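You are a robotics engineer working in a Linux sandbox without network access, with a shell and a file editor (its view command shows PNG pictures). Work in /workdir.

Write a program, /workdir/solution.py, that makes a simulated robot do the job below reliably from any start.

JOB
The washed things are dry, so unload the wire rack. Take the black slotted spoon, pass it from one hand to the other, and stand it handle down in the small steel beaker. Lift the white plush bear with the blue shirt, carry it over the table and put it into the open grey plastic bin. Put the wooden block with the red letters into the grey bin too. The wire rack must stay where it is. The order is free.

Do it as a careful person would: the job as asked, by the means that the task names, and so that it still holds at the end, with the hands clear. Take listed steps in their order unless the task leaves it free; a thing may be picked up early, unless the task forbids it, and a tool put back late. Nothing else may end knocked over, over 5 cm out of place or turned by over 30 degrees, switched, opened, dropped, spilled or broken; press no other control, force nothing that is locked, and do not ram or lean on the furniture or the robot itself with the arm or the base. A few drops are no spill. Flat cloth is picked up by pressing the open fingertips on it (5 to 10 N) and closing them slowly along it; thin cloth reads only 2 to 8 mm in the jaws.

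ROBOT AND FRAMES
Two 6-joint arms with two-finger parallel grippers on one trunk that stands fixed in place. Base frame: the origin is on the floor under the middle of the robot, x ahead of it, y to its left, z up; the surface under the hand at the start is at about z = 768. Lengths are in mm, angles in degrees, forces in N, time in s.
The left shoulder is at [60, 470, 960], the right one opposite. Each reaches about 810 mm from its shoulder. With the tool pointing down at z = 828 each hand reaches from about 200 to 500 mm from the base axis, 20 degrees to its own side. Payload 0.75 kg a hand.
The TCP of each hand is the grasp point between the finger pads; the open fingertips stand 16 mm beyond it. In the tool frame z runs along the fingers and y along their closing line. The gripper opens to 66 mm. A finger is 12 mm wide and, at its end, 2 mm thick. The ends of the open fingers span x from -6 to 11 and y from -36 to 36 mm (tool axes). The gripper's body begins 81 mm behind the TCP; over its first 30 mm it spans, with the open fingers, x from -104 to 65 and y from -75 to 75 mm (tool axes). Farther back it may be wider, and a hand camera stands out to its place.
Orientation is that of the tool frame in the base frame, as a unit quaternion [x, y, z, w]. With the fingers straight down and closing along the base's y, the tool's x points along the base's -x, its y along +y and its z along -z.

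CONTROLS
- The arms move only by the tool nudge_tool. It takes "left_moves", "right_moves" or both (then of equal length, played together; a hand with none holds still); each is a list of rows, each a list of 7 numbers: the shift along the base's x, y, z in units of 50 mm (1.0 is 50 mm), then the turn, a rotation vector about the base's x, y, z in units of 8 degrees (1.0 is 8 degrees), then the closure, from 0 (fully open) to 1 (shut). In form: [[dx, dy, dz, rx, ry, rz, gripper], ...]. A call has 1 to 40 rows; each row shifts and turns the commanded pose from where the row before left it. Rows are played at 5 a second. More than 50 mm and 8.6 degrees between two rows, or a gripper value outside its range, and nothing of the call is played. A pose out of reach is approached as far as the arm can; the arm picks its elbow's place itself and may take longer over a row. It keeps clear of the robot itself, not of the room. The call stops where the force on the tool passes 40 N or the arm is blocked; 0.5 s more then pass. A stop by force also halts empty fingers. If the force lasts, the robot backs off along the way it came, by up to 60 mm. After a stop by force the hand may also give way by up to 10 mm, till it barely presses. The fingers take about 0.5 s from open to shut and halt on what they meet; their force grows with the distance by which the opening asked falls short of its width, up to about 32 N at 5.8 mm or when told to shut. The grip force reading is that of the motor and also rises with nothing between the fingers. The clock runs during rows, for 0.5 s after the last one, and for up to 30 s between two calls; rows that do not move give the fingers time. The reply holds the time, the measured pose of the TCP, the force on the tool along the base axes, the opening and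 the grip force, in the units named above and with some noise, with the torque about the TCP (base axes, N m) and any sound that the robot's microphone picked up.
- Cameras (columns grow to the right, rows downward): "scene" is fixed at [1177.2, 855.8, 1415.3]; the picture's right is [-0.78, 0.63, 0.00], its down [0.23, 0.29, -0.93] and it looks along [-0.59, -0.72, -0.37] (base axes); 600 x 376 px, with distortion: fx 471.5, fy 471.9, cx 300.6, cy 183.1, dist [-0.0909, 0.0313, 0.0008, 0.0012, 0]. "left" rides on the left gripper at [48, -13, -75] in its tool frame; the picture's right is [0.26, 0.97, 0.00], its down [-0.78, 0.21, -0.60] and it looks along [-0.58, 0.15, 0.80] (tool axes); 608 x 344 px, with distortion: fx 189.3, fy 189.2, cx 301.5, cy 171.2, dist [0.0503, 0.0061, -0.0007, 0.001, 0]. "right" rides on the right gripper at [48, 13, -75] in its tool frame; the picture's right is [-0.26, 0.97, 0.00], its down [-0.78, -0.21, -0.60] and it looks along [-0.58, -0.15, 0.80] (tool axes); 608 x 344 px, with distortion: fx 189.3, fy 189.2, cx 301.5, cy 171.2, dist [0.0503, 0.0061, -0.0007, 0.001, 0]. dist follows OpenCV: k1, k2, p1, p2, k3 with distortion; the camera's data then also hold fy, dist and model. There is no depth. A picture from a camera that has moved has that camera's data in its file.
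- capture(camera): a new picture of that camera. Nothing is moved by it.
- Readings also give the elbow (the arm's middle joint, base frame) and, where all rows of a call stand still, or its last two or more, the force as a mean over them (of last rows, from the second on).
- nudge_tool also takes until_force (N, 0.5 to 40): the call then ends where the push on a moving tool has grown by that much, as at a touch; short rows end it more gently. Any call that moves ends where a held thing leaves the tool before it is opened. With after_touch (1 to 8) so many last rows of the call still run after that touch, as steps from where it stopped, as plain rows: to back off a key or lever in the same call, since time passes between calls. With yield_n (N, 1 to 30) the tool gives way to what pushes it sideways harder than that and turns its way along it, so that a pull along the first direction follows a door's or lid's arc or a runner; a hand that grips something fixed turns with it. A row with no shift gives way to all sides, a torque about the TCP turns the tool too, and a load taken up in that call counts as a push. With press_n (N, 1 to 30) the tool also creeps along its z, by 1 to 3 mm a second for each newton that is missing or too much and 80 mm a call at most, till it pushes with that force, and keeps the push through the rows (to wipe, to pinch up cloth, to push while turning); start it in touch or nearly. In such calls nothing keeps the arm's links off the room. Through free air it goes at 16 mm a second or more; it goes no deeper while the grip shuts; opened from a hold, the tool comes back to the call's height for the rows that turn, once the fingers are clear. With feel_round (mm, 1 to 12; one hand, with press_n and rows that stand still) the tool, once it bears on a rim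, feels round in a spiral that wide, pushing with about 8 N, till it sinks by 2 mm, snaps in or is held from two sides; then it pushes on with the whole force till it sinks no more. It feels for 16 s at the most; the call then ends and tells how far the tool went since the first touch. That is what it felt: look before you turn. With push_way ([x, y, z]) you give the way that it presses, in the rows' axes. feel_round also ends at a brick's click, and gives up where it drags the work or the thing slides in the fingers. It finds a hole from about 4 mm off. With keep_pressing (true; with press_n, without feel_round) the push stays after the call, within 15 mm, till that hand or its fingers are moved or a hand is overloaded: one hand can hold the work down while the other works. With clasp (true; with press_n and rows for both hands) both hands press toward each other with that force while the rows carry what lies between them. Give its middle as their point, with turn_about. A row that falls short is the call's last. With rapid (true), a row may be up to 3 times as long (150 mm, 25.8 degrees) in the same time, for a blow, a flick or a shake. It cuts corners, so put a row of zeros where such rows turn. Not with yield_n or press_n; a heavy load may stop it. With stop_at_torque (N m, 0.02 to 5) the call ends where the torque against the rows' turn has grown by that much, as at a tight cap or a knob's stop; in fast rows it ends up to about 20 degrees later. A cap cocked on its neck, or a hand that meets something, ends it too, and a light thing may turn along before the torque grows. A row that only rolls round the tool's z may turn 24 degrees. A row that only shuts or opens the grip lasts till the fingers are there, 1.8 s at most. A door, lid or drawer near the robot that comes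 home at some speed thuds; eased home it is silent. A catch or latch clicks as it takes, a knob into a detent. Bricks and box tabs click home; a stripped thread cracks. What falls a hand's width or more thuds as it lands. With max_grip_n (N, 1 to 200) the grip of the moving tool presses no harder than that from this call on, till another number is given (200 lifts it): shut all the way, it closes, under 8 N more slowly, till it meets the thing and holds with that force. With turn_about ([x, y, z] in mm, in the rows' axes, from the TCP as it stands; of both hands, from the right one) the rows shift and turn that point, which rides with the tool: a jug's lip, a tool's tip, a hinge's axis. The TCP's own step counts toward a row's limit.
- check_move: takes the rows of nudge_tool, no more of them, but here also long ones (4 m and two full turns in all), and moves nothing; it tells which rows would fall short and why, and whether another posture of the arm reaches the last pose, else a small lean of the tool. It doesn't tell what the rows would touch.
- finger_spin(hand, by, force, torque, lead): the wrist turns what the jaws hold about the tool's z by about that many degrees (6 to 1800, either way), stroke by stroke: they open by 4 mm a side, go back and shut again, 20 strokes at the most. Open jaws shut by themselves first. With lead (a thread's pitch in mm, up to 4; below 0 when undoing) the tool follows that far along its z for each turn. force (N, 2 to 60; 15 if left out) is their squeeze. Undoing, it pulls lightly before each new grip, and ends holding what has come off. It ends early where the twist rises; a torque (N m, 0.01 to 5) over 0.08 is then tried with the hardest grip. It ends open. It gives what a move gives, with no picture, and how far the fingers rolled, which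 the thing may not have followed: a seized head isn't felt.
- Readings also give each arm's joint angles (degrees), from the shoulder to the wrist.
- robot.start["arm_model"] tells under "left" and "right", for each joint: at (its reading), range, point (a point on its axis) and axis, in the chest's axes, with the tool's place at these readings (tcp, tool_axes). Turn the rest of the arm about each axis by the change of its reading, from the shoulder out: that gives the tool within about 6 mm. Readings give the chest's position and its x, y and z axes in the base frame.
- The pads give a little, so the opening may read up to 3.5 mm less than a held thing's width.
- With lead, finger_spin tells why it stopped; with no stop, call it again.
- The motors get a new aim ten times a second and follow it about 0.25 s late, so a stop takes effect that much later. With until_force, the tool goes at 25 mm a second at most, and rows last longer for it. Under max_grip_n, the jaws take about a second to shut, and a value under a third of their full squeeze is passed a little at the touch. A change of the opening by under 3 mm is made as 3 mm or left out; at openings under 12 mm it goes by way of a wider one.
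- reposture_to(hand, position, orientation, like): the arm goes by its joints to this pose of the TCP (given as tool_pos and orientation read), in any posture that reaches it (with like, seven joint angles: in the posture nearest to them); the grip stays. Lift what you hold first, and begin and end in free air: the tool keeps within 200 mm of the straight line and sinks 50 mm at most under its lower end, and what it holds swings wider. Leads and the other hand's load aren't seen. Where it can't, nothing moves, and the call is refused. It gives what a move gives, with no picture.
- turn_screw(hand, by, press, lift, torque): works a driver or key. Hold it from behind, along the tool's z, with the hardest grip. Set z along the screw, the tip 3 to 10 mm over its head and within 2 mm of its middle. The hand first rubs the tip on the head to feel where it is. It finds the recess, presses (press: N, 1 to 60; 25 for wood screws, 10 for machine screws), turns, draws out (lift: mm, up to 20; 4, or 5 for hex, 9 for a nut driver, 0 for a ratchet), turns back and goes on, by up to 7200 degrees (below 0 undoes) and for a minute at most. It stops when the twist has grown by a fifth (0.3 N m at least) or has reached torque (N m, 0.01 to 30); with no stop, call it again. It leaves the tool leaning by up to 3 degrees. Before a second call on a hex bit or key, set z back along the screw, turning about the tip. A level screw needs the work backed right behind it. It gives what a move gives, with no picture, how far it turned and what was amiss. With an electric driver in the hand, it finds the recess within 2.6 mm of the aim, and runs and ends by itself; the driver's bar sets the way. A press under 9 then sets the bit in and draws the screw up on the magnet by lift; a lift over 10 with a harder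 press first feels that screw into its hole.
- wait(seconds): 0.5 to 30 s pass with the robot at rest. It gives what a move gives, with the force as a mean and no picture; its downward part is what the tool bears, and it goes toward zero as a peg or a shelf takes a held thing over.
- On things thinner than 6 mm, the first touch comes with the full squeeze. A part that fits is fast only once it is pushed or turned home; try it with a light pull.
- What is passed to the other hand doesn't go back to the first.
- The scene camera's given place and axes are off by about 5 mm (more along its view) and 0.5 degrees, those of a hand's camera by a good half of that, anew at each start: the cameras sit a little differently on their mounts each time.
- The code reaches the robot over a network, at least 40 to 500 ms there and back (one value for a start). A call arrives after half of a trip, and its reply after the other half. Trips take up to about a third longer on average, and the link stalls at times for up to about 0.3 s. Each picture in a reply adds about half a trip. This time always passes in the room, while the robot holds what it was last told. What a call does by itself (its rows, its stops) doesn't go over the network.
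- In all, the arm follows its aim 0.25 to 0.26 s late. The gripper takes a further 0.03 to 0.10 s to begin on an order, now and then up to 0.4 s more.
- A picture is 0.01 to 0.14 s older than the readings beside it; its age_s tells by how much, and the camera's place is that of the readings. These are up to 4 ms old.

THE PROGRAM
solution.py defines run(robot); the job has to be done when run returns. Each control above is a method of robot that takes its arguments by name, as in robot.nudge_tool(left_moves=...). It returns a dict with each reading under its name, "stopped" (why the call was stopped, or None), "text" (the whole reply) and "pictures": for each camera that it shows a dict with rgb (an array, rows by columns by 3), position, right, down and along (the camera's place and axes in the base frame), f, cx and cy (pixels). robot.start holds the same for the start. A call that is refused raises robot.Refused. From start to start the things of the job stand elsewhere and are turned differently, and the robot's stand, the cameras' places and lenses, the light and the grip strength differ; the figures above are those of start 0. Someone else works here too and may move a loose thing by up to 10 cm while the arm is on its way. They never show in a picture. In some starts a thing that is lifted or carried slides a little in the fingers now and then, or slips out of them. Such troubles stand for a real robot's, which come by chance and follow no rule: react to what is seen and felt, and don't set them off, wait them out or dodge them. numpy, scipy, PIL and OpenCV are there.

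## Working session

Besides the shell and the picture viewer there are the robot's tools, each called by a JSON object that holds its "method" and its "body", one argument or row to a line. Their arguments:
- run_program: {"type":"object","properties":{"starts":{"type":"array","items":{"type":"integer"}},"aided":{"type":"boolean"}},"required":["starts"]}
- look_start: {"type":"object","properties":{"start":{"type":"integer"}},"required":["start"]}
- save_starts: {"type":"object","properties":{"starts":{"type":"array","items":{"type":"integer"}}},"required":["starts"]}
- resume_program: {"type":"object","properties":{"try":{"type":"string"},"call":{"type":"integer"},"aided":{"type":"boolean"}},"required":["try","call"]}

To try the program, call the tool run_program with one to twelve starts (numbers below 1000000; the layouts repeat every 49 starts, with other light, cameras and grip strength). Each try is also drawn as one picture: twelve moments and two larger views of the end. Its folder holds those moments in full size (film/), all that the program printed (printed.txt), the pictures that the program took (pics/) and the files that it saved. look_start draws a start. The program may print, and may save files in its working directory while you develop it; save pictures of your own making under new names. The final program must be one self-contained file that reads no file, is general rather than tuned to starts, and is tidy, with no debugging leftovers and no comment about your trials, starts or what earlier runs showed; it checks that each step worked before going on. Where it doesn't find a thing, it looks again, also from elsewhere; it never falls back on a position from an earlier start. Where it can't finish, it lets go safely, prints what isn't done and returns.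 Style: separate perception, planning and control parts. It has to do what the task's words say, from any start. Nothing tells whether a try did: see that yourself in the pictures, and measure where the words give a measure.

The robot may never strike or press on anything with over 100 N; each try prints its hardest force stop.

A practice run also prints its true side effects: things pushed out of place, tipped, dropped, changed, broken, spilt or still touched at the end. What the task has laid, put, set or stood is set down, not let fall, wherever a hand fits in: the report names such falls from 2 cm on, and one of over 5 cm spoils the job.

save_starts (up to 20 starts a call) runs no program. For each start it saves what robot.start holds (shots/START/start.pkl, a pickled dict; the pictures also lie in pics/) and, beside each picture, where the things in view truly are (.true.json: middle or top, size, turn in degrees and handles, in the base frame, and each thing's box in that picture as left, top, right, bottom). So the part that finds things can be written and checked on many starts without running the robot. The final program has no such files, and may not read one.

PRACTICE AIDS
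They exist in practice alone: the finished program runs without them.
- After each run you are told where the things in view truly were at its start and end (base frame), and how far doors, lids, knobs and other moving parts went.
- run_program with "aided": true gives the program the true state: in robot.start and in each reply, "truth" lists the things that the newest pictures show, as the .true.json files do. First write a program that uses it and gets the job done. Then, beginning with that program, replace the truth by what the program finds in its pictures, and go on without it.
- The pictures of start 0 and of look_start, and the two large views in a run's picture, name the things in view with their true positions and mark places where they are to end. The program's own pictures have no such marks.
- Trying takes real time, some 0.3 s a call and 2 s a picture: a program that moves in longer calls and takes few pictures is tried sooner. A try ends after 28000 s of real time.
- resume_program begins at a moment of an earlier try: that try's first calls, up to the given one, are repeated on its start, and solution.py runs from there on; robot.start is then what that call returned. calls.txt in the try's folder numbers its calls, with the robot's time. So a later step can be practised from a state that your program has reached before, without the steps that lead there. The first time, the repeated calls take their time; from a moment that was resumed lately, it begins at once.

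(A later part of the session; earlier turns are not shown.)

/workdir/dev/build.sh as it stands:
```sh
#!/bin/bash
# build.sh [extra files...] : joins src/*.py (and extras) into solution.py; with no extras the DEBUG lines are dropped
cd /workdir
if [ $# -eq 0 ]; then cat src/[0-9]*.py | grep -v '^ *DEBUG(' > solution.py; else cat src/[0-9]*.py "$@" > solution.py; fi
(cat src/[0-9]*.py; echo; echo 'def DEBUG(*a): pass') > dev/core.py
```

```bash
cd /workdir && dev/build.sh dev/logwrap.py && python -c "import solution" && for s in 39 40 41; do echo == $s; grep -n -A40 "FAULT drop" runs/019_start$s/debug.txt | cut -c1-170 | head -60; done
```

```text
== 39
48:    FAULT drop spoon right [401.5 -47.6 945. ]
49-    [91] text: heard: thud
50-Trouble: the spoon has slipped out of the right hand
51-  [95 224s] spot spoon c 0.65 s 1.04 v 1.00 sure [399.9  30.8 782. ] err [  -0.3   -0.     2.9 -179.7]
52-  [95 224s] second 0.0
53-  [97 233s] spot spoon c 0.62 s 1.02 v 1.00 sure [398.9  32.1 782.3] err [  -1.4    1.2    3.2 -180. ]
54-  [97 233s] second 0.5912255
55-  [99 246s] spot spoon c 0.63 s 1.04 v 1.00 sure [399.2  31.8 780.6] err [  -1.     1.     1.5 -179.8]
56-  [99 246s] second 0.60069376
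57-  [99 246s] take the spoon right cost 4.7 gap 8 [ 41  31  57  25  54 -94] z [-10  42 -90]
58-  [102 272s] confirm spoon c 0.57 s 1.02 v 1.00 fits [400.   31.1 780.1] err [  -0.2    0.2    1.  -179.3]
59-  [105 276s] confirm spoon c 0.58 s 1.02 v 1.00 fits [399.4  31.6 780.5] err [  -0.9    0.7    1.4 -179.5]
60-  [107 281s] eased right [-0.1  0.1  0.1  0.1  0.3 -0.7] F [-16.2 -14.6   3.2]
61-  [108 283s] took right width 10.3 [-59.9   0.   51.5]
62-  [108 283s] rise right cost 4.3 gap 4 [ 43  40  47  21  72 -83] z [-10  42 -90]
63-    [109] stopped: stopped in row 5 (right hand): the held thing left the tool; the commanded pose is now the measured one
64-Trouble: the spoon has slipped out of the right hand
65-    [110] TRUTH wire rack [422.0, -165.0, 823.0] -> [424.0, -162.0, 823.0] -92.0 0
66-  [114 296s] spot spoon c 0.63 s 0.96 v 0.94 sure [398.   34.5 773.7] err [  -0.6   -1.5   -5.1 -177.2]
67-  [114 296s] second 0.0
68-  [116 304s] spot spoon c 0.66 s 1.04 v 1.00 sure [393.7  34.5 781.7] err [  -4.6   -1.4    2.6 -178.7]
69-  [116 304s] second 0.5996909
70-  [118 317s] spot spoon c 0.66 s 1.04 v 1.00 sure [393.7  34.9 781.6] err [  -4.7   -1.1    2.5 -179.1]
71-  [118 317s] second 0.65729475
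72-  [118 317s] spot beaker c 0.81 s 0.51 v 0.90 sure [388.5 162.2 868. ] err [-6.  1.  0.  0.]
73-  [118 317s] take the spoon right cost 6.1 gap 5 [  39   29   57   35   56 -102] z [-18  52 -84]
74-  [121 344s] confirm spoon c 0.48 s 1.02 v 1.00 fits [396.5  31.8 780.9] err [  -1.9   -4.1    1.8 -178.7]
75-  [124 348s] confirm spoon c 0.54 s 1.02 v 1.00 fits [396.3  31.9 781.2] err [  -2.1   -4.1    2.1 -178.4]
76-  [127 355s] eased right [-0.1 -0.4  0.   1.4  0.4 -0.3] F [-12.1 -10.    3.2]
77-  [128 357s] took right width 10.8 [-55.7   0.   58.6]
78-  [128 357s] rise right cost 4.2 gap 4 [ 40  39  48  30  71 -89] z [-17  52 -84]
79-  [130 363s] take the spoon over left cost 0.1 gap 40 [-36  65  97 -92  41  28] z [ 17 -92 -35]
80-  [134 371s] held spoon c 0.77 s 0.84 v 0.86 sure [399.1  24.1 950.2] err [ -5.6   2.4  10.  178.4] change [-15.8   5.9  10. ] tip [21.6  0.1  7.8] tilt 67/73
81-  [139 384s] eased left [ 0.1  0.1 -0.1  0.3 -0.4 -1. ] F [-7.5  6.4  1.5]
82-  [141 386s] took left width 7.7 [17.5 16.  77.6]
83-  [146 392s] held spoon c 0.37 s 0.78 v 0.78 NO [413.4  20.2 970.9] err [  -0.5    9.3   -2.5 -170.9] change [18.1 -3.2  6.2] tip [ 23.3 -26.2 175.1] tilt 82/84
84-  [146 392s] held spoon c 0.79 s 0.66 v 0.78 fits [404.6  30.3 980.2] err [  -9.3   19.4    6.9 -177.8] change [14.3  3.3 -7. ] tip [ 42.3 -26.8 159.3] tilt 82/84
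85-  [146 392s] reach the beaker left cost 0.4 gap 40 [-40  66  89 -11  51  77] z [ 10 -32 -94]
86:    FAULT drop spoon left [ 378.7   74.3 1017.2]
87-    [150] text: heard: thud
88-Trouble: the spoon has slipped out of the left hand
89-  [155 415s] spot spoon c 0.60 s 1.04 v 1.00 sure [ 421.9 -101.7  779.7] err [ -0.9  -2.4  -2.2 179.7]
90-  [155 415s] second 0.0
91-  [157 424s] spot spoon c 0.60 s 1.04 v 1.00 sure [ 422.  -102.1  781.3] err [ -0.9  -2.8  -0.6 178.9]
92-  [157 424s] second 0.57606596
93-  [159 439s] spot spoon c 0.61 s 1.02 v 1.00 sure [ 421.3 -100.9  781.7] err [ -1.6  -1.6  -0.2 179. ]
94-  [159 439s] second 0.60520566
95-  [159 439s] spot beaker c 0.99 s 1.00 v 0.94 sure [393.5 160.1 868. ] err [-1.1 -1.1  0.   0. ]
96-  [161 467s] spot spoon c 0.55 s 1.04 v 1.00 fits [ 423.4 -103.   778.9] err [  0.6  -3.7  -2.9 178.2]
97-  [161 467s] second 0.0
98-  [163 475s] spot spoon c 0.59 s 1.04 v 1.00 fits [ 421.2 -101.4  782.2] err [ -1.6  -2.    0.2 179. ]
99-  [163 475s] second 0.5379322
100-  [165 496s] spot spoon c 0.63 s 1.02 v 1.00 sure [ 421.7 -101.9  780.9] err [ -1.1  -2.6  -1.  179. ]
101-  [165 496s] second 0.59505236
102-Trouble: the left hand has no room or reach to take the spoon
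103-  [167 529s] spot spoon c 0.60 s 0.96 v 0.95 fits [ 269.7 -198.4  843.3] err [-155.2  -91.1   63.9  -21. ]
104-  [167 529s] second 0.0
105-  [169 537s] spot spoon c 0.64 s 1.02 v 1.00 sure [ 422.7 -103.5  780.3] err [ -0.1  -4.1  -1.6 179. ]
106-  [169 537s] second 0.52111906
107-  [171 557s] spot spoon c 0.65 s 1.02 v 1.00 sure [ 422.2 -102.7  781.3] err [ -0.6  -3.3  -0.6 179.4]
== 40
42:    FAULT drop spoon right [372.7 -70.1 927.8]
43-    [86] text: heard: thud, thud
44-Trouble: the spoon has slipped out of the right hand
45-  [90 183s] spot spoon c 0.51 s 1.01 v 0.99 fits [454.4  51.8 856.2] err [405.  197.1 807.4  24.6]
46-  [90 183s] second 0.0
47-  [92 189s] spot spoon c 0.51 s 1.07 v 1.00 fits [475.8 202.8 844.3] err [ 429.7  352.9  789.3 -128.4]
48-  [92 189s] second 0.3322209
49-  [94 197s] spot spoon c 0.48 s 1.07 v 1.00 fits [462.6 215.1 845.7] err [414.5 359.  795.2  54.8]
50-  [94 197s] second 0.37949595
51-  [96 210s] spot spoon c 0.45 s 1.07 v 1.00 fits [466.  221.2 840.3] err [417.9 365.1 789.8  55.9]
52-  [96 210s] second 0.44793993
53-  [98 229s] spot spoon c 0.53 s 1.07 v 1.00 fits [482.  199.9 847.3] err [432.3 344.8 796.7  35.1]
54-  [98 229s] second 0.35713562
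55-  [100 251s] spot spoon c 0.49 s 1.07 v 1.00 fits [482.7 210.9 841.3] err [433.1 355.6 790.7  29.3]
56-  [100 251s] second 0.48708197
57-  [100 251s] spot beaker c 0.94 s 1.00 v 1.00 sure [446.5 168.5 868. ] err [-3.2  1.4  0.   0. ]
58-Trouble: the right hand has no room or reach to take the spoon
59-  [102 271s] spot spoon c 0.44 s 1.07 v 1.00 fits [540.9 239.8 813.3] err [ 496.   389.9  758.6 -148.2]
60-  [102 271s] second 0.0
61-  [104 277s] spot spoon c 0.36 s 1.07 v 1.00 NO [503.  247.7 812. ] err [ 458.   397.3  757.1 -152.2]
62-  [104 277s] second 0.30214754
63-  [106 287s] spot spoon c 0.50 s 1.07 v 1.00 fits [569.5  75.5 834.8] err [520.  220.4 785.2  35.9]
64-  [106 287s] second 0.26295087
65-  [108 304s] spot spoon c 0.52 s 1.07 v 1.00 fits [476.8 208.4 843.4] err [427.3 353.1 792.9  42.8]
66-  [108 304s] second 0.25077194
67-  [110 320s] spot spoon c 0.47 s 1.07 v 1.00 fits [482.9 206.5 842.7] err [433.2 351.4 792.1  33.1]
68-  [110 320s] second 0.32252324
69-  [112 343s] spot spoon c 0.52 s 1.07 v 1.00 fits [485.2 208.8 840.8] err [435.4 353.8 790.1  31.6]
70-  [112 343s] second 0.32841107
71-  [114 370s] spot spoon c 0.16 s 1.02 v 1.00 NO [539.7 288.  776.7] err [489.  437.9 724.6 -38.8]
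72-  [115 370s] hint spoon c 0.36 s 1.04 v 1.00 NO [289.8  70.9 782.5] err [ 243.3  223.1  729.7 -109.9]
73-  [117 376s] spot spoon c 0.24 s 0.93 v 1.00 NO [368.5   7.6 780.1] err [317.8 155.7 727.1 -17.1]
74-  [118 376s] hint spoon c 0.36 s 1.02 v 1.00 NO [271.9  59.6 769.4] err [ 225.3  211.8  716.5 -107.1]
75-  [120 382s] spot spoon c 0.23 s 0.89 v 0.88 NO [488.  292.7 783. ] err [436.9 440.3 731.5  -7.6]
76-  [121 382s] hint spoon c 0.35 s 1.02 v 1.00 NO [284.4  73.9 778.2] err [ 237.6  226.   725.2 -104.7]
77-  [123 387s] spot spoon c 0.35 s 0.87 v 1.00 NO [349.6   2.6 778.5] err [298.9 150.7 725.5 -18.2]
78-  [124 387s] hint spoon c 0.34 s 0.91 v 1.00 NO [271.8  59.7 775.1] err [ 225.1  212.   722.4 -106.1]
79-  [126 393s] spot spoon c 0.11 s 0.41 v 0.87 NO [269.3 307.3 777.9] err [ 222.8  459.4  724.9 -107.7]
80-  [127 393s] hint spoon c 0.37 s 1.04 v 1.00 NO [288.4  67.7 782. ] err [ 242.2  219.9  729.3 -111.1]
81-  [127 393s] look right cost 3.4 gap 40 [ 70  55  50   9  49 -14] z [ 12  70 -71]
82-  [129 399s] spot spoon c 0.09 s 0.34 v 1.00 NO [276.8 414.  779.7] err [ 230.3  566.1  726.5 -107.9]
== 41
42:    FAULT drop spoon right [432.3 -34.5 943.1]
43-    [83] text: heard: thud
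44-Trouble: the spoon has slipped out of the right hand
45-  [87 174s] spot spoon c 0.52 s 1.04 v 0.99 fits [419.    0.4 812.8] err [ -9.7  -7.6  28.6 177.8]
46-  [87 174s] second 0.0
47-  [89 179s] spot spoon c 0.52 s 0.93 v 0.91 fits [424.1   9.6 780.6] err [  -4.9    2.6   -2.2 -179.3]
48-  [89 179s] second 0.41069877
49-  [91 189s] spot spoon c 0.47 s 1.04 v 1.00 fits [425.2   4.9 775.5] err [ -3.7  -2.3  -7.6 179.2]
50-  [91 189s] second 0.44494575
51-  [93 211s] spot spoon c 0.46 s 1.04 v 1.00 fits [423.9   5.9 778.6] err [  -5.    -1.2   -4.3 -179.8]
52-  [93 211s] second 0.45918685
53-  [93 211s] spot bear c 0.51 s 1.00 v 1.00 fits [ 406.3 -514.6  799.6] err [  0.4 -23.6  -1.4   3.4]
54-  [93 211s] spot block c 0.07 s 1.09 v 1.00 NO [ 251.9 -587.9  785. ] err [-96.   -6.9  -4.   40.3]
55-  [93 211s] take the spoon right cost 2.2 gap 16 [ 50  37  66  -1  50 -42] z [ 11  14 -98]
56-  [96 241s] confirm spoon c 0.45 s 1.02 v 1.00 fits [423.5   5.8 778.9] err [  -5.4   -1.3   -4.  -179.6]
57-  [100 245s] confirm spoon c 0.32 s 0.98 v 1.00 NO [428.6   9.4 778.9] err [ -0.3   2.3  -4.1 179.8]
58-  [103 249s] spot spoon c 0.52 s 1.04 v 1.00 fits [413.3  34.7 864.5] err [-17.3  19.8  85.3 -22.3]
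59-  [103 249s] second 0.0
60-  [105 256s] spot spoon c 0.50 s 1.02 v 1.00 fits [423.6   6.1 778.7] err [  -5.2   -1.    -4.3 -179.6]
61-  [105 256s] second 0.37528157
62-  [107 271s] spot spoon c 0.48 s 1.02 v 1.00 fits [424.    6.  777.2] err [ -4.6  -1.2  -5.9 179.8]
63-  [107 271s] second 0.44760197
64-  [109 295s] spot spoon c 0.49 s 1.02 v 1.00 fits [423.7   6.3 778.1] err [ -5.1  -0.8  -4.9 179.8]
65-  [109 295s] second 0.41377684
66-  [111 326s] spot spoon c 0.43 s 1.02 v 1.00 NO [424.    5.6 776.9] err [ -4.8  -1.5  -6.2 179.7]
67-  [111 326s] second 0.426852
68-  [113 360s] spot spoon c 0.42 s 1.04 v 1.00 NO [423.7   4.5 777.9] err [  -5.1   -2.5   -5.1 -179.6]
69-  [113 360s] second 0.4218417
70-  [115 396s] spot spoon c 0.55 s 1.04 v 1.00 fits [430.5  12.7 777.8] err [  2.    5.2  -5.8 176. ]
71-  [116 396s] hint spoon c 0.41 s 1.07 v 1.00 NO [431.1  17.3 782.1] err [ 1.7  2.1 -0.6 -4.7]
72-  [118 406s] spot spoon c 0.46 s 0.96 v 0.96 fits [423.    5.3 777.6] err [  -5.9   -1.8   -5.3 -179.5]
73-  [119 406s] hint spoon c 0.37 s 1.02 v 1.00 NO [433.  -29.7 779.6] err [  4.4 -44.4  -3.9   6.7]
74-  [121 412s] spot spoon c 0.45 s 0.83 v 0.84 fits [423.2 -31.6 777.8] err [ -5.5 -39.3  -6.1 177.8]
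75-  [122 412s] hint spoon c 0.30 s 1.04 v 1.00 NO [433.9 -29.5 775.2] err [  5.4 -36.8  -8.1 172. ]
76-  [124 418s] spot spoon c 0.64 s 0.58 v 0.55 fits [422.5  38.3 784.1] err [-6.6 22.8  2.4  1.1]
77-  [125 418s] hint spoon c 0.41 s 1.07 v 1.00 NO [435.1  -0.  780.4] err [  6.  -15.2  -2.5   0.2]
78-  [127 424s] spot spoon c 0.10 s 0.87 v 0.89 NO [404.5 253.6 778.7] err [-22.4 239.1  -4.2  33.5]
79-  [128 424s] hint spoon c 0.47 s 1.07 v 1.00 fits [432.6  42.6 780.5] err [  2.7  27.3  -1.8 -10.4]
80-  [130 429s] spot spoon c 0.47 s 1.02 v 1.00 fits [423.6   5.3 781.3] err [  -5.1   -1.5   -1.2 -179.3]
81-  [131 429s] hint spoon c 0.45 s 1.07 v 1.00 fits [438.7  21.6 777. ] err [ 9.6  6.4 -5.9 -1.7]
82-  [133 436s] spot spoon c 0.24 s 0.67 v 0.70 NO [ 511.3 -215.8  777.7] err [  78.3 -226.8   -5.3  -92.5]
```

{"method": "run_program", "body": {
  "starts": [43,44,45,46,47,48,1001,1002,1003,1004,1005,1006],
  "aided": true
}}

```text
start 43: the program ran to its end; ended at 246 s after 120 calls; force stops 0; side effects: none; picture: runs/020_start43/film.png
truly, at the start (base frame, mm): slotted spoon middle [291.0, -46.0, 779.0], turned -84.0 degrees; steel beaker top [408.0, 160.0, 771.0], turned 35.0 degrees; plush toy middle [476.0, -124.0, 802.0]; grey toy bin top [348.0, -440.0, 772.0], turned -65.0 degrees; letter block middle [482.0, 15.0, 785.0], turned -90.0 degrees; steel beaker middle [408.0, 160.0, 818.0], turned 35.0 degrees; wire rack middle [422.0, -65.0, 823.0], turned -91.0 degrees; grey toy bin middle [348.0, -440.0, 805.0], turned -65.0 degrees
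truly, at the end (base frame, mm): slotted spoon middle [388.0, 167.0, 868.0], turned 70.0 degrees; steel beaker top [408.0, 160.0, 771.0], turned 35.0 degrees; plush toy middle [358.0, -448.0, 802.0]; letter block middle [309.0, -368.0, 789.0], turned -155.0 degrees; steel beaker middle [408.0, 160.0, 818.0], turned 35.0 degrees; wire rack middle [422.0, -65.0, 823.0], turned -91.0 degrees
truly, parts that move: latch of network plug A turns from 0 (shut) to 4 (open) degrees: -0 at the start, -0 to -0 on the way, -0 at the end
[120] All done.

start 44: the program ran to its end; ended at 233 s after 115 calls; force stops 0; side effects: none; picture: runs/020_start44/film.png
truly, at the start (base frame, mm): slotted spoon middle [291.0, -46.0, 779.0], turned -84.0 degrees; steel beaker top [474.0, 195.0, 771.0], turned 29.0 degrees; plush toy middle [476.0, -124.0, 802.0]; grey toy bin top [381.0, -392.0, 772.0], turned 6.0 degrees; letter block middle [482.0, 15.0, 785.0], turned -90.0 degrees; grey toy bin middle [381.0, -392.0, 805.0], turned 6.0 degrees; wire rack middle [422.0, -65.0, 823.0], turned -91.0 degrees; steel beaker middle [474.0, 195.0, 818.0], turned 29.0 degrees
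truly, at the end (base frame, mm): slotted spoon middle [454.0, 204.0, 868.0], turned 66.0 degrees; plush toy middle [394.0, -376.0, 801.0]; letter block middle [294.0, -421.0, 789.0], turned 96.0 degrees; steel beaker middle [474.0, 195.0, 818.0], turned 29.0 degrees; wire rack middle [422.0, -65.0, 823.0], turned -91.0 degrees; latch of network plug A middle [759.0, 343.0, 782.0], turned to -0.0 degrees (shut 0.0, open 4.0); network plug A middle [761.0, 343.0, 774.0], turned 110.0 degrees
truly, parts that move: latch of network plug A turns from 0 (shut) to 4 (open) degrees: -0 at the start, -0 to -0 on the way, -0 at the end
[115] All done.

start 45: the program ran to its end; ended at 219 s after 114 calls; force stops 0; side effects: none; picture: runs/020_start45/film.png
truly, at the start (base frame, mm): slotted spoon middle [291.0, -46.0, 779.0], turned -84.0 degrees; steel beaker top [455.0, 230.0, 771.0], turned -105.0 degrees; plush toy middle [476.0, -124.0, 802.0]; grey toy bin top [492.0, -429.0, 772.0], turned 122.0 degrees; letter block middle [482.0, 15.0, 785.0], turned -90.0 degrees; wire rack middle [422.0, -65.0, 823.0], turned -91.0 degrees; steel beaker middle [455.0, 230.0, 818.0], turned -105.0 degrees; grey toy bin middle [492.0, -429.0, 805.0], turned 122.0 degrees
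truly, at the end (base frame, mm): slotted spoon middle [435.0, 239.0, 869.0], turned 80.0 degrees; steel beaker top [455.0, 230.0, 771.0], turned -105.0 degrees; plush toy middle [489.0, -451.0, 802.0]; letter block middle [428.0, -370.0, 789.0], turned 33.0 degrees; steel beaker middle [455.0, 230.0, 818.0], turned -105.0 degrees; wire rack middle [422.0, -65.0, 823.0], turned -91.0 degrees; latch of network plug A middle [760.0, 342.0, 782.0], turned to -0.0 degrees (shut 0.0, open 4.0); network plug A middle [761.0, 343.0, 774.0], turned 110.0 degrees
truly, parts that move: latch of network plug A turns from 0 (shut) to 4 (open) degrees: -0 at the start, -0 to -0 on the way, -0 at the end
[114] All done.

start 46: the program ran to its end; ended at 258 s after 120 calls; force stops 0; side effects: none; picture: runs/020_start46/film.png
truly, at the start (base frame, mm): slotted spoon middle [291.0, -146.0, 779.0], turned -84.0 degrees; steel beaker top [454.0, 160.0, 771.0], turned 107.0 degrees; plush toy middle [476.0, -224.0, 802.0]; grey toy bin top [387.0, -609.0, 772.0], turned -78.0 degrees; letter block middle [482.0, -85.0, 785.0], turned -90.0 degrees; wire rack middle [422.0, -165.0, 823.0], turned -91.0 degrees; steel beaker middle [454.0, 160.0, 818.0], turned 107.0 degrees; grey toy bin middle [387.0, -609.0, 805.0], turned -78.0 degrees
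truly, at the end (base frame, mm): slotted spoon middle [443.0, 174.0, 870.0], turned 154.0 degrees; steel beaker top [454.0, 160.0, 771.0], turned 107.0 degrees; plush toy middle [383.0, -623.0, 802.0]; steel beaker middle [454.0, 160.0, 818.0], turned 107.0 degrees; wire rack middle [422.0, -165.0, 823.0], turned -91.0 degrees; network plug A middle [761.0, 243.0, 774.0], turned 110.0 degrees
truly, parts that move: latch of network plug A turns from 0 (shut) to 4 (open) degrees: -0 at the start, -0 to -0 on the way, -0 at the end
[120] All done.

start 47: the program ran to its end; ended at 249 s after 143 calls; force stops 0; side effects: none; picture: runs/020_start47/film.png
truly, at the start (base frame, mm): slotted spoon middle [341.0, -146.0, 779.0], turned -84.0 degrees; steel beaker top [541.0, 129.0, 771.0], turned -90.0 degrees; plush toy middle [526.0, -224.0, 802.0]; grey toy bin top [411.0, -485.0, 772.0], turned -88.0 degrees; letter block middle [532.0, -85.0, 785.0], turned -90.0 degrees; steel beaker middle [541.0, 129.0, 818.0], turned -90.0 degrees; wire rack middle [472.0, -165.0, 823.0], turned -91.0 degrees; grey toy bin middle [411.0, -485.0, 805.0], turned -88.0 degrees
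truly, at the end (base frame, mm): slotted spoon middle [526.0, 140.0, 870.0], turned 176.0 degrees; steel beaker top [541.0, 129.0, 771.0], turned -90.0 degrees; plush toy middle [417.0, -511.0, 801.0]; letter block middle [444.0, -410.0, 789.0], turned -178.0 degrees; steel beaker middle [541.0, 129.0, 818.0], turned -90.0 degrees; wire rack middle [472.0, -165.0, 823.0], turned -91.0 degrees; network plug A middle [811.0, 243.0, 774.0], turned 110.0 degrees
truly, parts that move: latch of network plug A turns from 0 (shut) to 4 (open) degrees: -0 at the start, -0 to -0 on the way, -0 at the end
[143] All done.

start 48: the program ran to its end; ended at 213 s after 114 calls; force stops 0; side effects: none; picture: runs/020_start48/film.png
truly, at the start (base frame, mm): slotted spoon middle [291.0, -46.0, 779.0], turned -84.0 degrees; steel beaker top [417.0, 188.0, 771.0], turned -19.0 degrees; plush toy middle [476.0, -124.0, 802.0]; grey toy bin top [409.0, -443.0, 772.0], turned 107.0 degrees; letter block middle [482.0, 15.0, 785.0], turned -90.0 degrees; wire rack middle [422.0, -65.0, 823.0], turned -91.0 degrees; steel beaker middle [417.0, 188.0, 818.0], turned -19.0 degrees; grey toy bin middle [409.0, -443.0, 805.0], turned 107.0 degrees
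truly, at the end (base frame, mm): slotted spoon middle [396.0, 189.0, 868.0], turned 73.0 degrees; steel beaker top [417.0, 188.0, 771.0], turned -19.0 degrees; plush toy middle [387.0, -438.0, 802.0]; steel beaker middle [417.0, 188.0, 818.0], turned -19.0 degrees; wire rack middle [422.0, -65.0, 823.0], turned -91.0 degrees
truly, parts that move: latch of network plug A turns from 0 (shut) to 4 (open) degrees: -0 at the start, -0 to -0 on the way, -0 at the end
[114] All done.

start 1001: the program ran to its end; ended at 234 s after 115 calls; force stops 0; side effects: none; picture: runs/020_start1001/film.png
truly, at the start (base frame, mm): slotted spoon middle [291.0, -46.0, 779.0], turned -84.0 degrees; steel beaker top [477.0, 204.0, 771.0], turned 35.0 degrees; plush toy middle [476.0, -124.0, 802.0]; grey toy bin top [341.0, -390.0, 772.0], turned -176.0 degrees; letter block middle [482.0, 15.0, 785.0], turned -90.0 degrees; wire rack middle [422.0, -65.0, 823.0], turned -91.0 degrees; steel beaker middle [477.0, 204.0, 818.0], turned 35.0 degrees; grey toy bin middle [341.0, -390.0, 805.0], turned -176.0 degrees
truly, at the end (base frame, mm): slotted spoon middle [457.0, 210.0, 869.0], turned 61.0 degrees; steel beaker top [477.0, 204.0, 771.0], turned 35.0 degrees; plush toy middle [353.0, -373.0, 801.0]; letter block middle [254.0, -388.0, 789.0], turned -84.0 degrees; steel beaker middle [477.0, 204.0, 818.0], turned 35.0 degrees; wire rack middle [422.0, -65.0, 823.0], turned -91.0 degrees; latch of network plug A middle [760.0, 342.0, 782.0], turned to -0.0 degrees (shut 0.0, open 4.0); network plug A middle [761.0, 343.0, 774.0], turned 110.0 degrees
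truly, parts that move: latch of network plug A turns from 0 (shut) to 4 (open) degrees: -0 at the start, -0 to -0 on the way, -0 at the end
[115] All done.

start 1002: the program ran to its end; ended at 236 s after 117 calls; force stops 0; side effects: none; picture: runs/020_start1002/film.png
truly, at the start (base frame, mm): slotted spoon middle [291.0, -96.0, 779.0], turned -84.0 degrees; steel beaker top [456.0, 124.0, 771.0], turned 2.0 degrees; plush toy middle [476.0, -174.0, 802.0]; grey toy bin top [346.0, -526.0, 772.0], turned -48.0 degrees; letter block middle [482.0, -35.0, 785.0], turned -90.0 degrees; steel beaker middle [456.0, 124.0, 818.0], turned 2.0 degrees; wire rack middle [422.0, -115.0, 823.0], turned -91.0 degrees; grey toy bin middle [346.0, -526.0, 805.0], turned -48.0 degrees
truly, at the end (base frame, mm): slotted spoon middle [442.0, 141.0, 868.0], turned 36.0 degrees; steel beaker top [456.0, 124.0, 771.0], turned 2.0 degrees; plush toy middle [360.0, -526.0, 801.0]; steel beaker middle [456.0, 124.0, 818.0], turned 2.0 degrees; wire rack middle [422.0, -115.0, 823.0], turned -91.0 degrees; network plug A middle [761.0, 293.0, 774.0], turned 110.0 degrees
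truly, parts that move: latch of network plug A turns from 0 (shut) to 4 (open) degrees: -0 at the start, -0 to -0 on the way, -0 at the end
[117] All done.

start 1003: the program ran to its end; ended at 249 s after 116 calls; force stops 0; side effects: none; picture: runs/020_start1003/film.png
truly, at the start (base frame, mm): slotted spoon middle [291.0, -46.0, 779.0], turned -84.0 degrees; steel beaker top [375.0, 233.0, 771.0], turned 18.0 degrees; plush toy middle [476.0, -124.0, 802.0]; grey toy bin top [370.0, -498.0, 772.0], turned -39.0 degrees; letter block middle [482.0, 15.0, 785.0], turned -90.0 degrees; wire rack middle [422.0, -65.0, 823.0], turned -91.0 degrees; steel beaker middle [375.0, 233.0, 818.0], turned 18.0 degrees; grey toy bin middle [370.0, -498.0, 805.0], turned -39.0 degrees
truly, at the end (base frame, mm): slotted spoon middle [356.0, 243.0, 869.0], turned 82.0 degrees; steel beaker top [375.0, 233.0, 771.0], turned 18.0 degrees; plush toy middle [380.0, -497.0, 801.0]; letter block middle [293.0, -458.0, 789.0], turned 50.0 degrees; steel beaker middle [375.0, 233.0, 818.0], turned 18.0 degrees; wire rack middle [422.0, -65.0, 823.0], turned -91.0 degrees
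truly, parts that move: latch of network plug A turns from 0 (shut) to 4 (open) degrees: -0 at the start, -0 to -0 on the way, -0 at the end
[116] All done.

start 1004: the program ran to its end; ended at 221 s after 118 calls; force stops 0; side effects: none; picture: runs/020_start1004/film.png
truly, at the start (base frame, mm): slotted spoon middle [291.0, -96.0, 779.0], turned -84.0 degrees; steel beaker top [495.0, 174.0, 771.0], turned -105.0 degrees; plush toy middle [476.0, -174.0, 802.0]; grey toy bin top [518.0, -463.0, 772.0], turned -48.0 degrees; letter block middle [482.0, -35.0, 785.0], turned -90.0 degrees; wire rack middle [422.0, -115.0, 823.0], turned -91.0 degrees; steel beaker middle [495.0, 174.0, 818.0], turned -105.0 degrees
truly, at the end (base frame, mm): slotted spoon middle [487.0, 191.0, 873.0], turned -175.0 degrees; steel beaker top [495.0, 174.0, 771.0], turned -105.0 degrees; plush toy middle [512.0, -477.0, 801.0]; letter block middle [447.0, -407.0, 789.0], turned 41.0 degrees; steel beaker middle [495.0, 174.0, 818.0], turned -105.0 degrees; wire rack middle [422.0, -115.0, 823.0], turned -91.0 degrees; network plug A middle [761.0, 293.0, 774.0], turned 110.0 degrees
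truly, parts that move: latch of network plug A turns from 0 (shut) to 4 (open) degrees: -0 at the start, -0 to -0 on the way, -0 at the end
[118] All done.

start 1005: the program ran to its end; ended at 218 s after 115 calls; force stops 0; side effects: none; picture: runs/020_start1005/film.png
truly, at the start (base frame, mm): slotted spoon middle [291.0, -96.0, 779.0], turned -84.0 degrees; steel beaker top [441.0, 255.0, 771.0], turned 150.0 degrees; plush toy middle [476.0, -174.0, 802.0]; grey toy bin top [359.0, -518.0, 772.0], turned 156.0 degrees; letter block middle [482.0, -35.0, 785.0], turned -90.0 degrees; wire rack middle [422.0, -115.0, 823.0], turned -91.0 degrees; grey toy bin middle [359.0, -518.0, 805.0], turned 156.0 degrees; steel beaker middle [441.0, 255.0, 818.0], turned 150.0 degrees
truly, at the end (base frame, mm): slotted spoon middle [419.0, 256.0, 869.0], turned 93.0 degrees; steel beaker top [441.0, 255.0, 771.0], turned 150.0 degrees; plush toy middle [369.0, -517.0, 801.0]; steel beaker middle [441.0, 255.0, 818.0], turned 150.0 degrees; wire rack middle [422.0, -115.0, 823.0], turned -91.0 degrees; latch of network plug A middle [760.0, 292.0, 782.0], turned to -0.0 degrees (shut 0.0, open 4.0); network plug A middle [761.0, 293.0, 774.0], turned 110.0 degrees
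truly, parts that move: latch of network plug A turns from 0 (shut) to 4 (open) degrees: -0 at the start, -0 to -0 on the way, -0 at the end
[115] All done.

start 1006: the program ran to its end; ended at 293 s after 152 calls; force stops 0; side effects: none; picture: runs/020_start1006/film.png
truly, at the start (base frame, mm): slotted spoon middle [291.0, -46.0, 779.0], turned -84.0 degrees; steel beaker top [449.0, 204.0, 771.0], turned -68.0 degrees; plush toy middle [476.0, -124.0, 802.0]; grey toy bin top [493.0, -463.0, 772.0], turned 101.0 degrees; letter block middle [482.0, 15.0, 785.0], turned -90.0 degrees; wire rack middle [422.0, -65.0, 823.0], turned -91.0 degrees; steel beaker middle [449.0, 204.0, 818.0], turned -68.0 degrees
truly, at the end (base frame, mm): slotted spoon middle [429.0, 211.0, 868.0], turned 62.0 degrees; steel beaker top [449.0, 204.0, 771.0], turned -68.0 degrees; plush toy middle [487.0, -448.0, 801.0]; steel beaker middle [449.0, 204.0, 818.0], turned -68.0 degrees; wire rack middle [422.0, -65.0, 823.0], turned -91.0 degrees; latch of network plug A middle [759.0, 343.0, 782.0], turned to -0.0 degrees (shut 0.0, open 4.0); network plug A middle [761.0, 343.0, 774.0], turned 110.0 degrees
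truly, parts that move: latch of network plug A turns from 0 (shut) to 4 (open) degrees: -0 at the start, -0 to -0 on the way, -0 at the end
[32] Trouble: the block is not to be seen
[152] All done.
```

```bash
cd /workdir; head -40 runs/020_start1006/debug.txt | cut -c1-170; echo; cat runs/020_start47/debug.txt | cut -c1-170
```

```text
  [8 11s] hint bear c 0.70 s 1.00 v 1.00 sure [ 471.7 -105.3  805.9] err [-0.3  3.4  3.9  2.7]
  [8 11s] hint block c 0.08 s 1.03 v 1.00 NO [262.3  -3.7 786.2] err [-214.9  -34.1    1.2   -0.9]
  [10 19s] spot block c 0.18 s 0.85 v 1.00 NO [271.3 -44.3 785.5] err [-205.8  -74.7    0.5   16.7]
  [11 19s] hint block c 0.13 s 1.09 v 1.00 NO [269.   -9.3 787.1] err [-208.1  -39.7    2.1  -14.6]
  [13 24s] spot block c 0.09 s 1.06 v 1.00 NO [263.6  -9.1 785.1] err [-213.5  -39.5    0.1   -0.8]
  [14 24s] hint block c 0.13 s 1.10 v 1.00 NO [265.2  -1.8 784. ] err [-212.   -32.2   -1.   -15.2]
  [16 28s] spot block c 0.07 s 1.00 v 1.00 NO [229.2 240.5 785.3] err [-247.9  210.2    0.3    9. ]
  [17 28s] hint block c 0.19 s 1.07 v 1.00 NO [462.8  31.6 784.6] err [-14.3   1.2  -0.4   2.6]
  [19 32s] spot block c 0.13 s 0.96 v 1.00 NO [296.  -11.5 785.5] err [-181.2  -41.9    0.5    9.2]
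  [20 32s] hint block c 0.15 s 0.93 v 1.00 NO [291.4 -12.  791.1] err [-185.8  -42.3    6.1   16.4]
  [22 38s] spot block c 0.16 s 0.87 v 1.00 NO [273.2 -50.1 784.9] err [-204.   -80.5   -0.1   31.4]
  [23 38s] hint block c 0.21 s 1.04 v 1.00 NO [510.   36.4 783.9] err [32.9  6.1 -1.1  8.6]
  [25 44s] spot block c 0.08 s 1.07 v 1.00 NO [271.8   3.7 785. ] err [-205.3  -26.6    0.   -42.8]
  [26 44s] hint block c 0.13 s 1.11 v 1.00 NO [270.9   4.3 783.5] err [-206.2  -26.    -1.5  -36.8]
  [28 48s] spot block c 0.13 s 1.12 v 1.00 NO [292.3  -4.3 785.8] err [-184.8  -34.6    0.8  -11.8]
  [29 48s] hint block c 0.15 s 1.02 v 1.00 NO [ 290.8 -151.2  783.1] err [-186.4 -181.6   -1.9    1. ]
  [31 55s] spot block c 0.10 s 1.02 v 1.00 NO [292.9  -2.5 785. ] err [-184.3  -32.8    0.    -8.5]
  [32 55s] hint block c 0.17 s 0.94 v 1.00 NO [287.3   1.2 787.2] err [-189.8  -29.2    2.2   11.2]
Trouble: the block is not to be seen
  [38 61s] hint bear c 0.77 s 1.00 v 1.00 sure [ 473.4 -108.   805.4] err [ 1.5  0.7  3.4 -1.9]
  [38 61s] hint block c 0.25 s 1.06 v 1.00 NO [479.   32.3 783.2] err [ 1.9  1.9 -1.8  3.6]
  [40 67s] spot block c 0.62 s 0.98 v 1.00 sure [478.   32.1 783.1] err [ 0.9  1.8 -1.9  0.7]
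  [40 67s] hint spoon c 0.69 s 0.84 v 1.00 sure [293.3 -32.  777.4] err [ 3.2 -0.6 -4.1  0.7]
  [40 67s] hint bin c 0.56 s 1.00 v 1.00 sure [ 492.2 -454.1  843. ] 
  [42 81s] spot bin c 0.91 s 0.80 v 0.93 sure [ 493.2 -450.   843. ] err [ 2.4 -2.4  0.   0.5]
  [42 81s] hint beaker c 0.99 s 1.00 v 0.56 fits [443.4 221.6 868. ] err [0.3 2.5 0.  0. ]
  [44 84s] spot beaker c 0.95 s 1.00 v 1.00 sure [442.2 222.6 868. ] err [-0.9  3.4  0.   0. ]
  [47 90s] spot bear c 0.80 s 1.00 v 0.96 sure [ 471.6 -108.8  807. ] err [-0.3 -0.1  5.   2.9]
  [47 90s] take the bear right cost 0.8 gap 12 [ 41  41  73  -1  40 -18] z [ 20  20 -96]
  [50 97s] confirm bear c 0.71 s 0.99 v 0.97 sure [ 473.  -109.9  809.5] err [ 1.1 -1.3  7.5 -3.6]
  [53 100s] confirm bear c 0.79 s 0.78 v 0.82 sure [ 471.1 -113.3  811. ] err [-0.8 -4.6  9.  -1.5]
  [55 105s] eased right [-0.1 -0.1 -0.   1.2 -0.2 -0.3] F [-13.7 -12.4   1.7]
  [56 108s] took right width 14.2 [ 3.9  0.2 -2.9]
  [58 114s] set the bear down right cost 0.4 gap 19 [   1   48   86    6   53 -108] z [ -4  13 -99]
  [65 126s] hint bin c 0.63 s 0.93 v 0.99 sure [ 493.5 -459.7  843. ] err [  2.7 -12.1   0.   -0.4]
  [67 133s] eased right [-0.  -0.3 -0.  -0.6  0.6 -0.6] F [-0.9 -0.9  7.6]
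    [68] TRUTH plush toy [499.0, -449.0, 799.0] -> [496.0, -448.0, 802.0] None None
    [69] TRUTH plush toy [496.0, -448.0, 802.0] -> [488.0, -448.0, 802.0] None None
  [72 141s] spot bear c 0.72 s 1.00 v 0.97 sure [ 490.9 -432.9  805.7] err [ 6.2 -0.3  4.7 89.9]
  [75 150s] spot block c 0.70 s 1.00 v 1.00 sure [478.7  31.  784.2] err [ 1.5  0.7 -0.8  0.2]

  [8 9s] hint bear c 0.84 s 1.00 v 1.00 sure [ 519.1 -199.9  804.7] err [-0.1  1.3  2.7  3.6]
  [8 9s] hint block c 0.16 s 1.09 v 1.00 NO [ 326.4 -111.5  786.2] err [-198.7  -49.3    1.2   33.6]
  [10 14s] spot block c 0.18 s 0.87 v 1.00 NO [ 323.4 -141.4  785.3] err [-201.6  -79.2    0.3   21.6]
  [11 14s] hint block c 0.67 s 1.04 v 1.00 sure [525.8 -60.6 783.4] err [ 0.8  1.6 -1.6  2.5]
  [13 17s] spot block c 0.75 s 0.94 v 1.00 sure [525.4 -61.2 783.4] err [ 0.4  1.  -1.6  0.7]
  [13 17s] hint spoon c 0.68 s 0.81 v 1.00 sure [ 339.9 -123.5  776.4] err [ 2.2 -0.4 -5.2 -0. ]
  [13 17s] hint bin c 0.75 s 0.73 v 0.75 fits [ 404.8 -462.4  843. ] err [ 0.3 -0.1  0.   0.1]
  [15 28s] spot bin c 0.73 s 0.82 v 0.94 sure [ 407.2 -467.   843. ] err [ 2.7 -4.7  0.   0.6]
  [15 28s] hint beaker c 0.95 s 1.00 v 1.00 sure [533.  155.5 868. ] err [-0.7  3.7  0.   0. ]
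  [17 30s] spot beaker c 0.95 s 1.00 v 1.00 sure [533.6 156.5 868. ] err [-0.2  4.7  0.   0. ]
  [20 40s] spot bear c 0.80 s 1.00 v 1.00 sure [ 519.6 -202.   809.1] err [ 0.4 -0.8  7.1  3.6]
  [20 40s] spot block c 0.60 s 0.79 v 0.84 sure [526.3 -61.3 783.8] err [ 1.2  0.9 -1.2  1.3]
  [20 40s] spot spoon c 0.51 s 0.82 v 1.00 fits [ 337.3 -121.2  775.6] err [-0.6  1.9 -5.6  1.1]
  [20 40s] take the bear right cost 0.6 gap 14 [ 27  41  74   5  45 -37] z [ 20  21 -96]
  [23 45s] confirm bear c 0.72 s 0.90 v 0.91 sure [ 520.7 -203.2  810. ] err [ 1.5 -2.   8.  -2.5]
  [26 48s] confirm bear c 0.75 s 0.82 v 0.78 fits [ 524.  -204.7  810.5] err [ 4.8 -3.5  8.5 -8.8]
  [29 52s] spot bear c 0.70 s 1.00 v 1.00 sure [ 524.  -202.8  808.8] err [ 4.8 -1.5  6.8 -3.8]
  [29 52s] second 0.0
  [31 57s] spot bear c 0.73 s 1.00 v 1.00 sure [ 522.1 -203.   808.4] err [ 3.  -1.7  6.4 -2.2]
  [31 57s] second 0.6624487
  [33 66s] spot bear c 0.82 s 1.00 v 1.00 sure [ 519.  -201.7  806.3] err [-0.2 -0.4  4.3  2.3]
  [33 66s] second 0.7278495
  [33 66s] take the bear right cost 0.7 gap 12 [ 27  41  74   4  44 -35] z [ 20  20 -96]
  [36 72s] confirm bear c 0.73 s 0.88 v 0.90 sure [ 521.4 -202.8  808.5] err [ 2.2 -1.6  6.5 -2.7]
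  [39 75s] confirm bear c 0.69 s 0.84 v 0.81 sure [ 522.2 -202.6  811.5] err [ 3.  -1.4  9.5 -6.1]
    [40] TRUTH plush toy [526.0, -224.0, 802.0] -> [528.0, -218.0, 800.0] None None
  [41 79s] eased right [ 0.2 -0.  -0.3  0.3  0.   0.2] F [-10.3  -5.9   3.5]
  [42 82s] took right width 13.7 [ 4.2 -0.2 -3.7]
  [44 87s] set the bear down right cost 0.4 gap 16 [  -9   56  102    7   50 -115] z [ -2  14 -99]
  [51 98s] hint bin c 0.59 s 0.88 v 0.97 sure [ 404.8 -473.7  843. ] err [  0.3 -11.3   0.   -0.2]
  [53 103s] eased right [-0.1 -0.4 -0.1  0.2  0.3  0.8] F [-1.7 -0.3  8.2]
    [54] TRUTH plush toy [422.0, -510.0, 798.0] -> [422.0, -509.0, 801.0] None None
    [55] TRUTH plush toy [422.0, -509.0, 801.0] -> [418.0, -509.0, 801.0] None None
  [58 113s] spot bear c 0.73 s 1.00 v 1.00 sure [ 412.4 -489.6  808.1] err [ 0.9 -3.3  7.1 91.7]
  [61 120s] spot block c 0.76 s 0.88 v 1.00 sure [525.2 -61.3 783.9] err [ 0.2  0.9 -1.1  0.4]
  [61 120s] take the block right cost 1.1 gap 12 [  40   27   51   -5   48 -140] z [ 27  21 -94]
  [64 127s] confirm block c 0.59 s 0.84 v 1.00 sure [525.3 -61.9 785.8] err [0.3 0.3 0.8 1.4]
  [67 130s] confirm block c 0.86 s 0.83 v 1.00 sure [525.  -60.6 782.6] err [-0.   1.6 -2.4  1.1]
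  [72 137s] eased right [-0.  -0.1  0.   0.6 -0.6 -1.3] F [12.4 10.4 -0.8]
  [73 139s] took right width 33.9 [3.7 0.  7.6]
  [75 144s] set the block down right cost 4.2 gap 4 [ 11  54  98  -4  49 -80] z [   0    0 -100]
  [82 155s] hint bin c 0.56 s 1.00 v 1.00 sure [ 405.6 -471.9  843. ] err [ 1.1 -9.5  0.  -0.3]
  [84 161s] eased right [ 0.   0.1  0.4 -0.6  0.8 -4. ] F [-3.6  0.2  5.9]
    [85] TRUTH letter block [443.0, -408.0, 793.0] -> [444.0, -410.0, 789.0] -178.0 0
  [89 168s] spot block c 0.90 s 0.88 v 1.00 sure [ 440.8 -388.4  784.1] err [ 3.4 -1.1 -4.9  0.8]
  [92 174s] spot spoon c 0.65 s 0.87 v 1.00 sure [ 343.7 -123.3  777.5] err [ 6.1 -0.3 -4.2  0.5]
  [92 174s] take the spoon right cost 0.8 gap 21 [  42   37   67    4   67 -147] z [-14   4 -99]
  [94 179s] confirm spoon c 0.56 s 0.87 v 1.00 fits [ 341.1 -123.8  778.1] err [ 3.4 -0.7 -3.6  0.3]
  [98 183s] confirm spoon c 0.65 s 0.78 v 1.00 sure [ 340.3 -124.8  780.9] err [ 2.6 -1.8 -0.7  1.1]
  [104 191s] eased right [-0.   0.2  0.6 -0.1 -0.2 -0.7] F [-10.8  -8.3  -1.3]
  [105 192s] took right width 9.8 [-53.3   0.   21.8]
  [107 198s] take the spoon over left cost 0.2 gap 40 [-30  49  83 -91  65  35] z [ -8 -98 -19]
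  [111 208s] held spoon c 0.65 s 0.64 v 0.62 fits [403.8   8.9 932.5] err [ 1.1  2.5  0.1 -4. ] change [-1.4 -3.1  3. ] tip [39.7  1.3 -3.1] tilt 69/71
  [111 208s] held spoon c 0.64 s 0.64 v 0.62 fits [403.7   9.5 932.8] err [ 0.8  3.2  0.4 -3.8] change [-5.2 -3.5  3.9] tip [39.3  1.3 -2.4] tilt 68/71
  [115 216s] eased left [ 0.3 -0.2 -0.1 -0.8  1.  -0.2] F [-13.5  10.3   3. ]
  [117 218s] took left width 2.3 [16.4 16.  80.2]
  [122 222s] held spoon c 0.94 s 0.67 v 0.68 fits [402.2   6.9 931.4] err [-0.8  1.6 -3.   0.7] change [-0.6 -1.5 -6.1] tip [ 34.8  31.3 178.8] tilt 69/69
  [122 222s] reach the beaker left cost 0.8 gap 40 [-36  50  61   4  56 -45] z [ 34 -22 -92]
  [128 231s] hint beaker c 0.98 s 1.00 v 1.00 sure [532.8 153.5 868. ] err [-1.   1.7  0.   0. ]
  [128 231s] held spoon c 0.86 s 0.56 v 0.57 fits [ 500.9  227.6 1008.7] err [-1.   5.2 -2.7 60.1] change [-0.4 -1.3  1.1] tip [ 34.3  33.  180. ] tilt 13/12
  [130 235s] eased left [-0.1 -0.1  0.1 -0.2 -0.8  0.6] F [-20.3  15.2  -9.9]
  [132 235s] hint beaker c 0.98 s 1.00 v 1.00 sure [532.6 153.5 868. ] err [-1.2  1.7  0.   0. ]
  [132 235s] held spoon c 0.83 s 0.67 v 0.83 sure [512.  167.1 990. ] err [-0.9  4.7 -1.4 54.1] change [-0.  -0.3  1.9] tip [ 32.2  33.5 178.7] tilt 12/12
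  [134 239s] eased left [-0.1  0.  -0.2 -0.8 -2.4  0.4] F [ 2.6 -3.1  7.7]
  [135 241s] eased left [-0.2  0.3  0.3 -1.  -0.2 -0.3] F [ 3.9 -3.5  6.4]
  [136 244s] eased left [-0.2 -0.1 -0.1  0.3  1.4  0.4] F [ 3.4 -2.5  6.5]
  [137 244s] hint beaker c 0.97 s 1.00 v 1.00 sure [532.7 154.  868. ] err [-1.   2.2  0.   0. ]
    [138] TRUTH slotted spoon [534.0, 134.0, 877.0] -> [526.0, 140.0, 870.0] 176.0 21
  [143 248s] stands spoon c 1.00 s 1.00 v 0.38 fits [530.7 175.9 864. ] err [ 9.3 15.  -2.8 58.3]
  [143 248s] second 0.9822787
All done.
cpu 28 s
```

```bash
cd /workdir && cat dev/show.py; cat dev/t_blk.py; python dev/show.py 020_start1006 8 10 13 19
```

```text
# show.py run event-index... : pictures that a sighting used, with the fit drawn
import sys; sys.path.insert(0,'/workdir/dev')
from t_find import *
TH={t.name:t for t in (BEAKER,BIN,BLOCK,BEAR,SPOON)}
def events(run): return pickle.load(open('/workdir/runs/'+run+'/log.pkl','rb'))[2]
def used(e,V):
    k=e['view']; vs=[V[k]]
    while k>0 and V[k-1].n==V[k].n-1 and len(vs)<3: k-=1; vs.insert(0,V[k])
    return vs
def tile(v,th,pose,label,mask=True):
    im=cv2.cvtColor(v.rgb,4).copy()
    if mask:
        cs,_=cv2.findContours((v.clear<.5).astype(np.uint8),cv2.RETR_LIST,cv2.CHAIN_APPROX_NONE); cv2.drawContours(im,cs,-1,(200,120,0),1)
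    if th: draw(im,v,th,pose)
    cv2.putText(im,label,(3,338),0,.5,(0,255,255)); return im[:344] if im.shape[0]<=344 else im[16:360]
if __name__=='__main__':
    ims=[]
    for a in sys.argv[1:]:
        if 'start' in a: run=a; log,V=load(run); E=events(run); continue
        n=int(a); es=[e for e in E if e['n']==n]
        if not es: v=[v for v in V if v.n==n][0]; ims.append(tile(v,None,None,'%d %s'%(n,v.side))); continue
        for v in used(es[0],V):
            im=tile(v,TH[es[0]['thing']],Pose(*es[0]['pose']),'%d %s'%(v.n,v.side))
            ims.append(im)
    montage(ims,3,'/workdir/view/a.png')
# all views of runs with the true pose of a lying thing
import sys; sys.path.insert(0,'/workdir/dev')
from show import *
import core
def cases(th, runs=None, whats=('spot','confirm')):
    out=[]
    for run in runs or sorted(glob.glob('/workdir/runs/0*')):
        run=run.split('/')[-1]
        if int(run[:3])<9: continue
        try: log,V=load(run); E=events(run)
        except Exception as e: continue
        for e in E:
            if e['thing']==th.name and e['what'] in whats and e['true'] is not None:
                v=V[e['view']]; v.name='%s:%d'%(run,e['n']); out.append((v,Pose(*e['true'])))
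    return out
def evaluate(th,C,label,verbose=False):
    rng=np.random.default_rng(0); R=[]; N=[]
    for v,t in C:
        if v.sees(t.apply(th.skin)).mean()<.8: continue
        f=find(th,[v],t.p+rng.uniform(-60,60,3),130); e=err(th,f.pose,t); d=norm(t.p-v.pose.p)
        ok=norm(e[:2])<9 and abs(e[3])<8; R.append([ok,f.contrast,d,*e])
        w=v.without(t.apply(th.skin*1.3)); g=find(th,[w],t.p,330); N.append(g.contrast)
        if verbose or not ok: print('   ',v.name,'d%d c %.2f'%(d,f.contrast),e,'neg %.2f'%g.contrast)
    R=np.array(R); np.set_printoptions(precision=2); ok=R[:,0]>0; near=R[:,2]<280
    print(label,len(R),'ok',ok.sum(),'near',np.percentile(R[ok&near,1],[0,10,50]),'far',np.percentile(R[ok&~near,1],[0,10,50]),'neg',np.percentile(N,[50,90,100]),'err sd',R[ok&near,3:].std(0)); np.set_printoptions(precision=1)
if __name__=='__main__':
    th=TH[sys.argv[1]]; evaluate(th,cases(th),th.name,len(sys.argv)>2)
```

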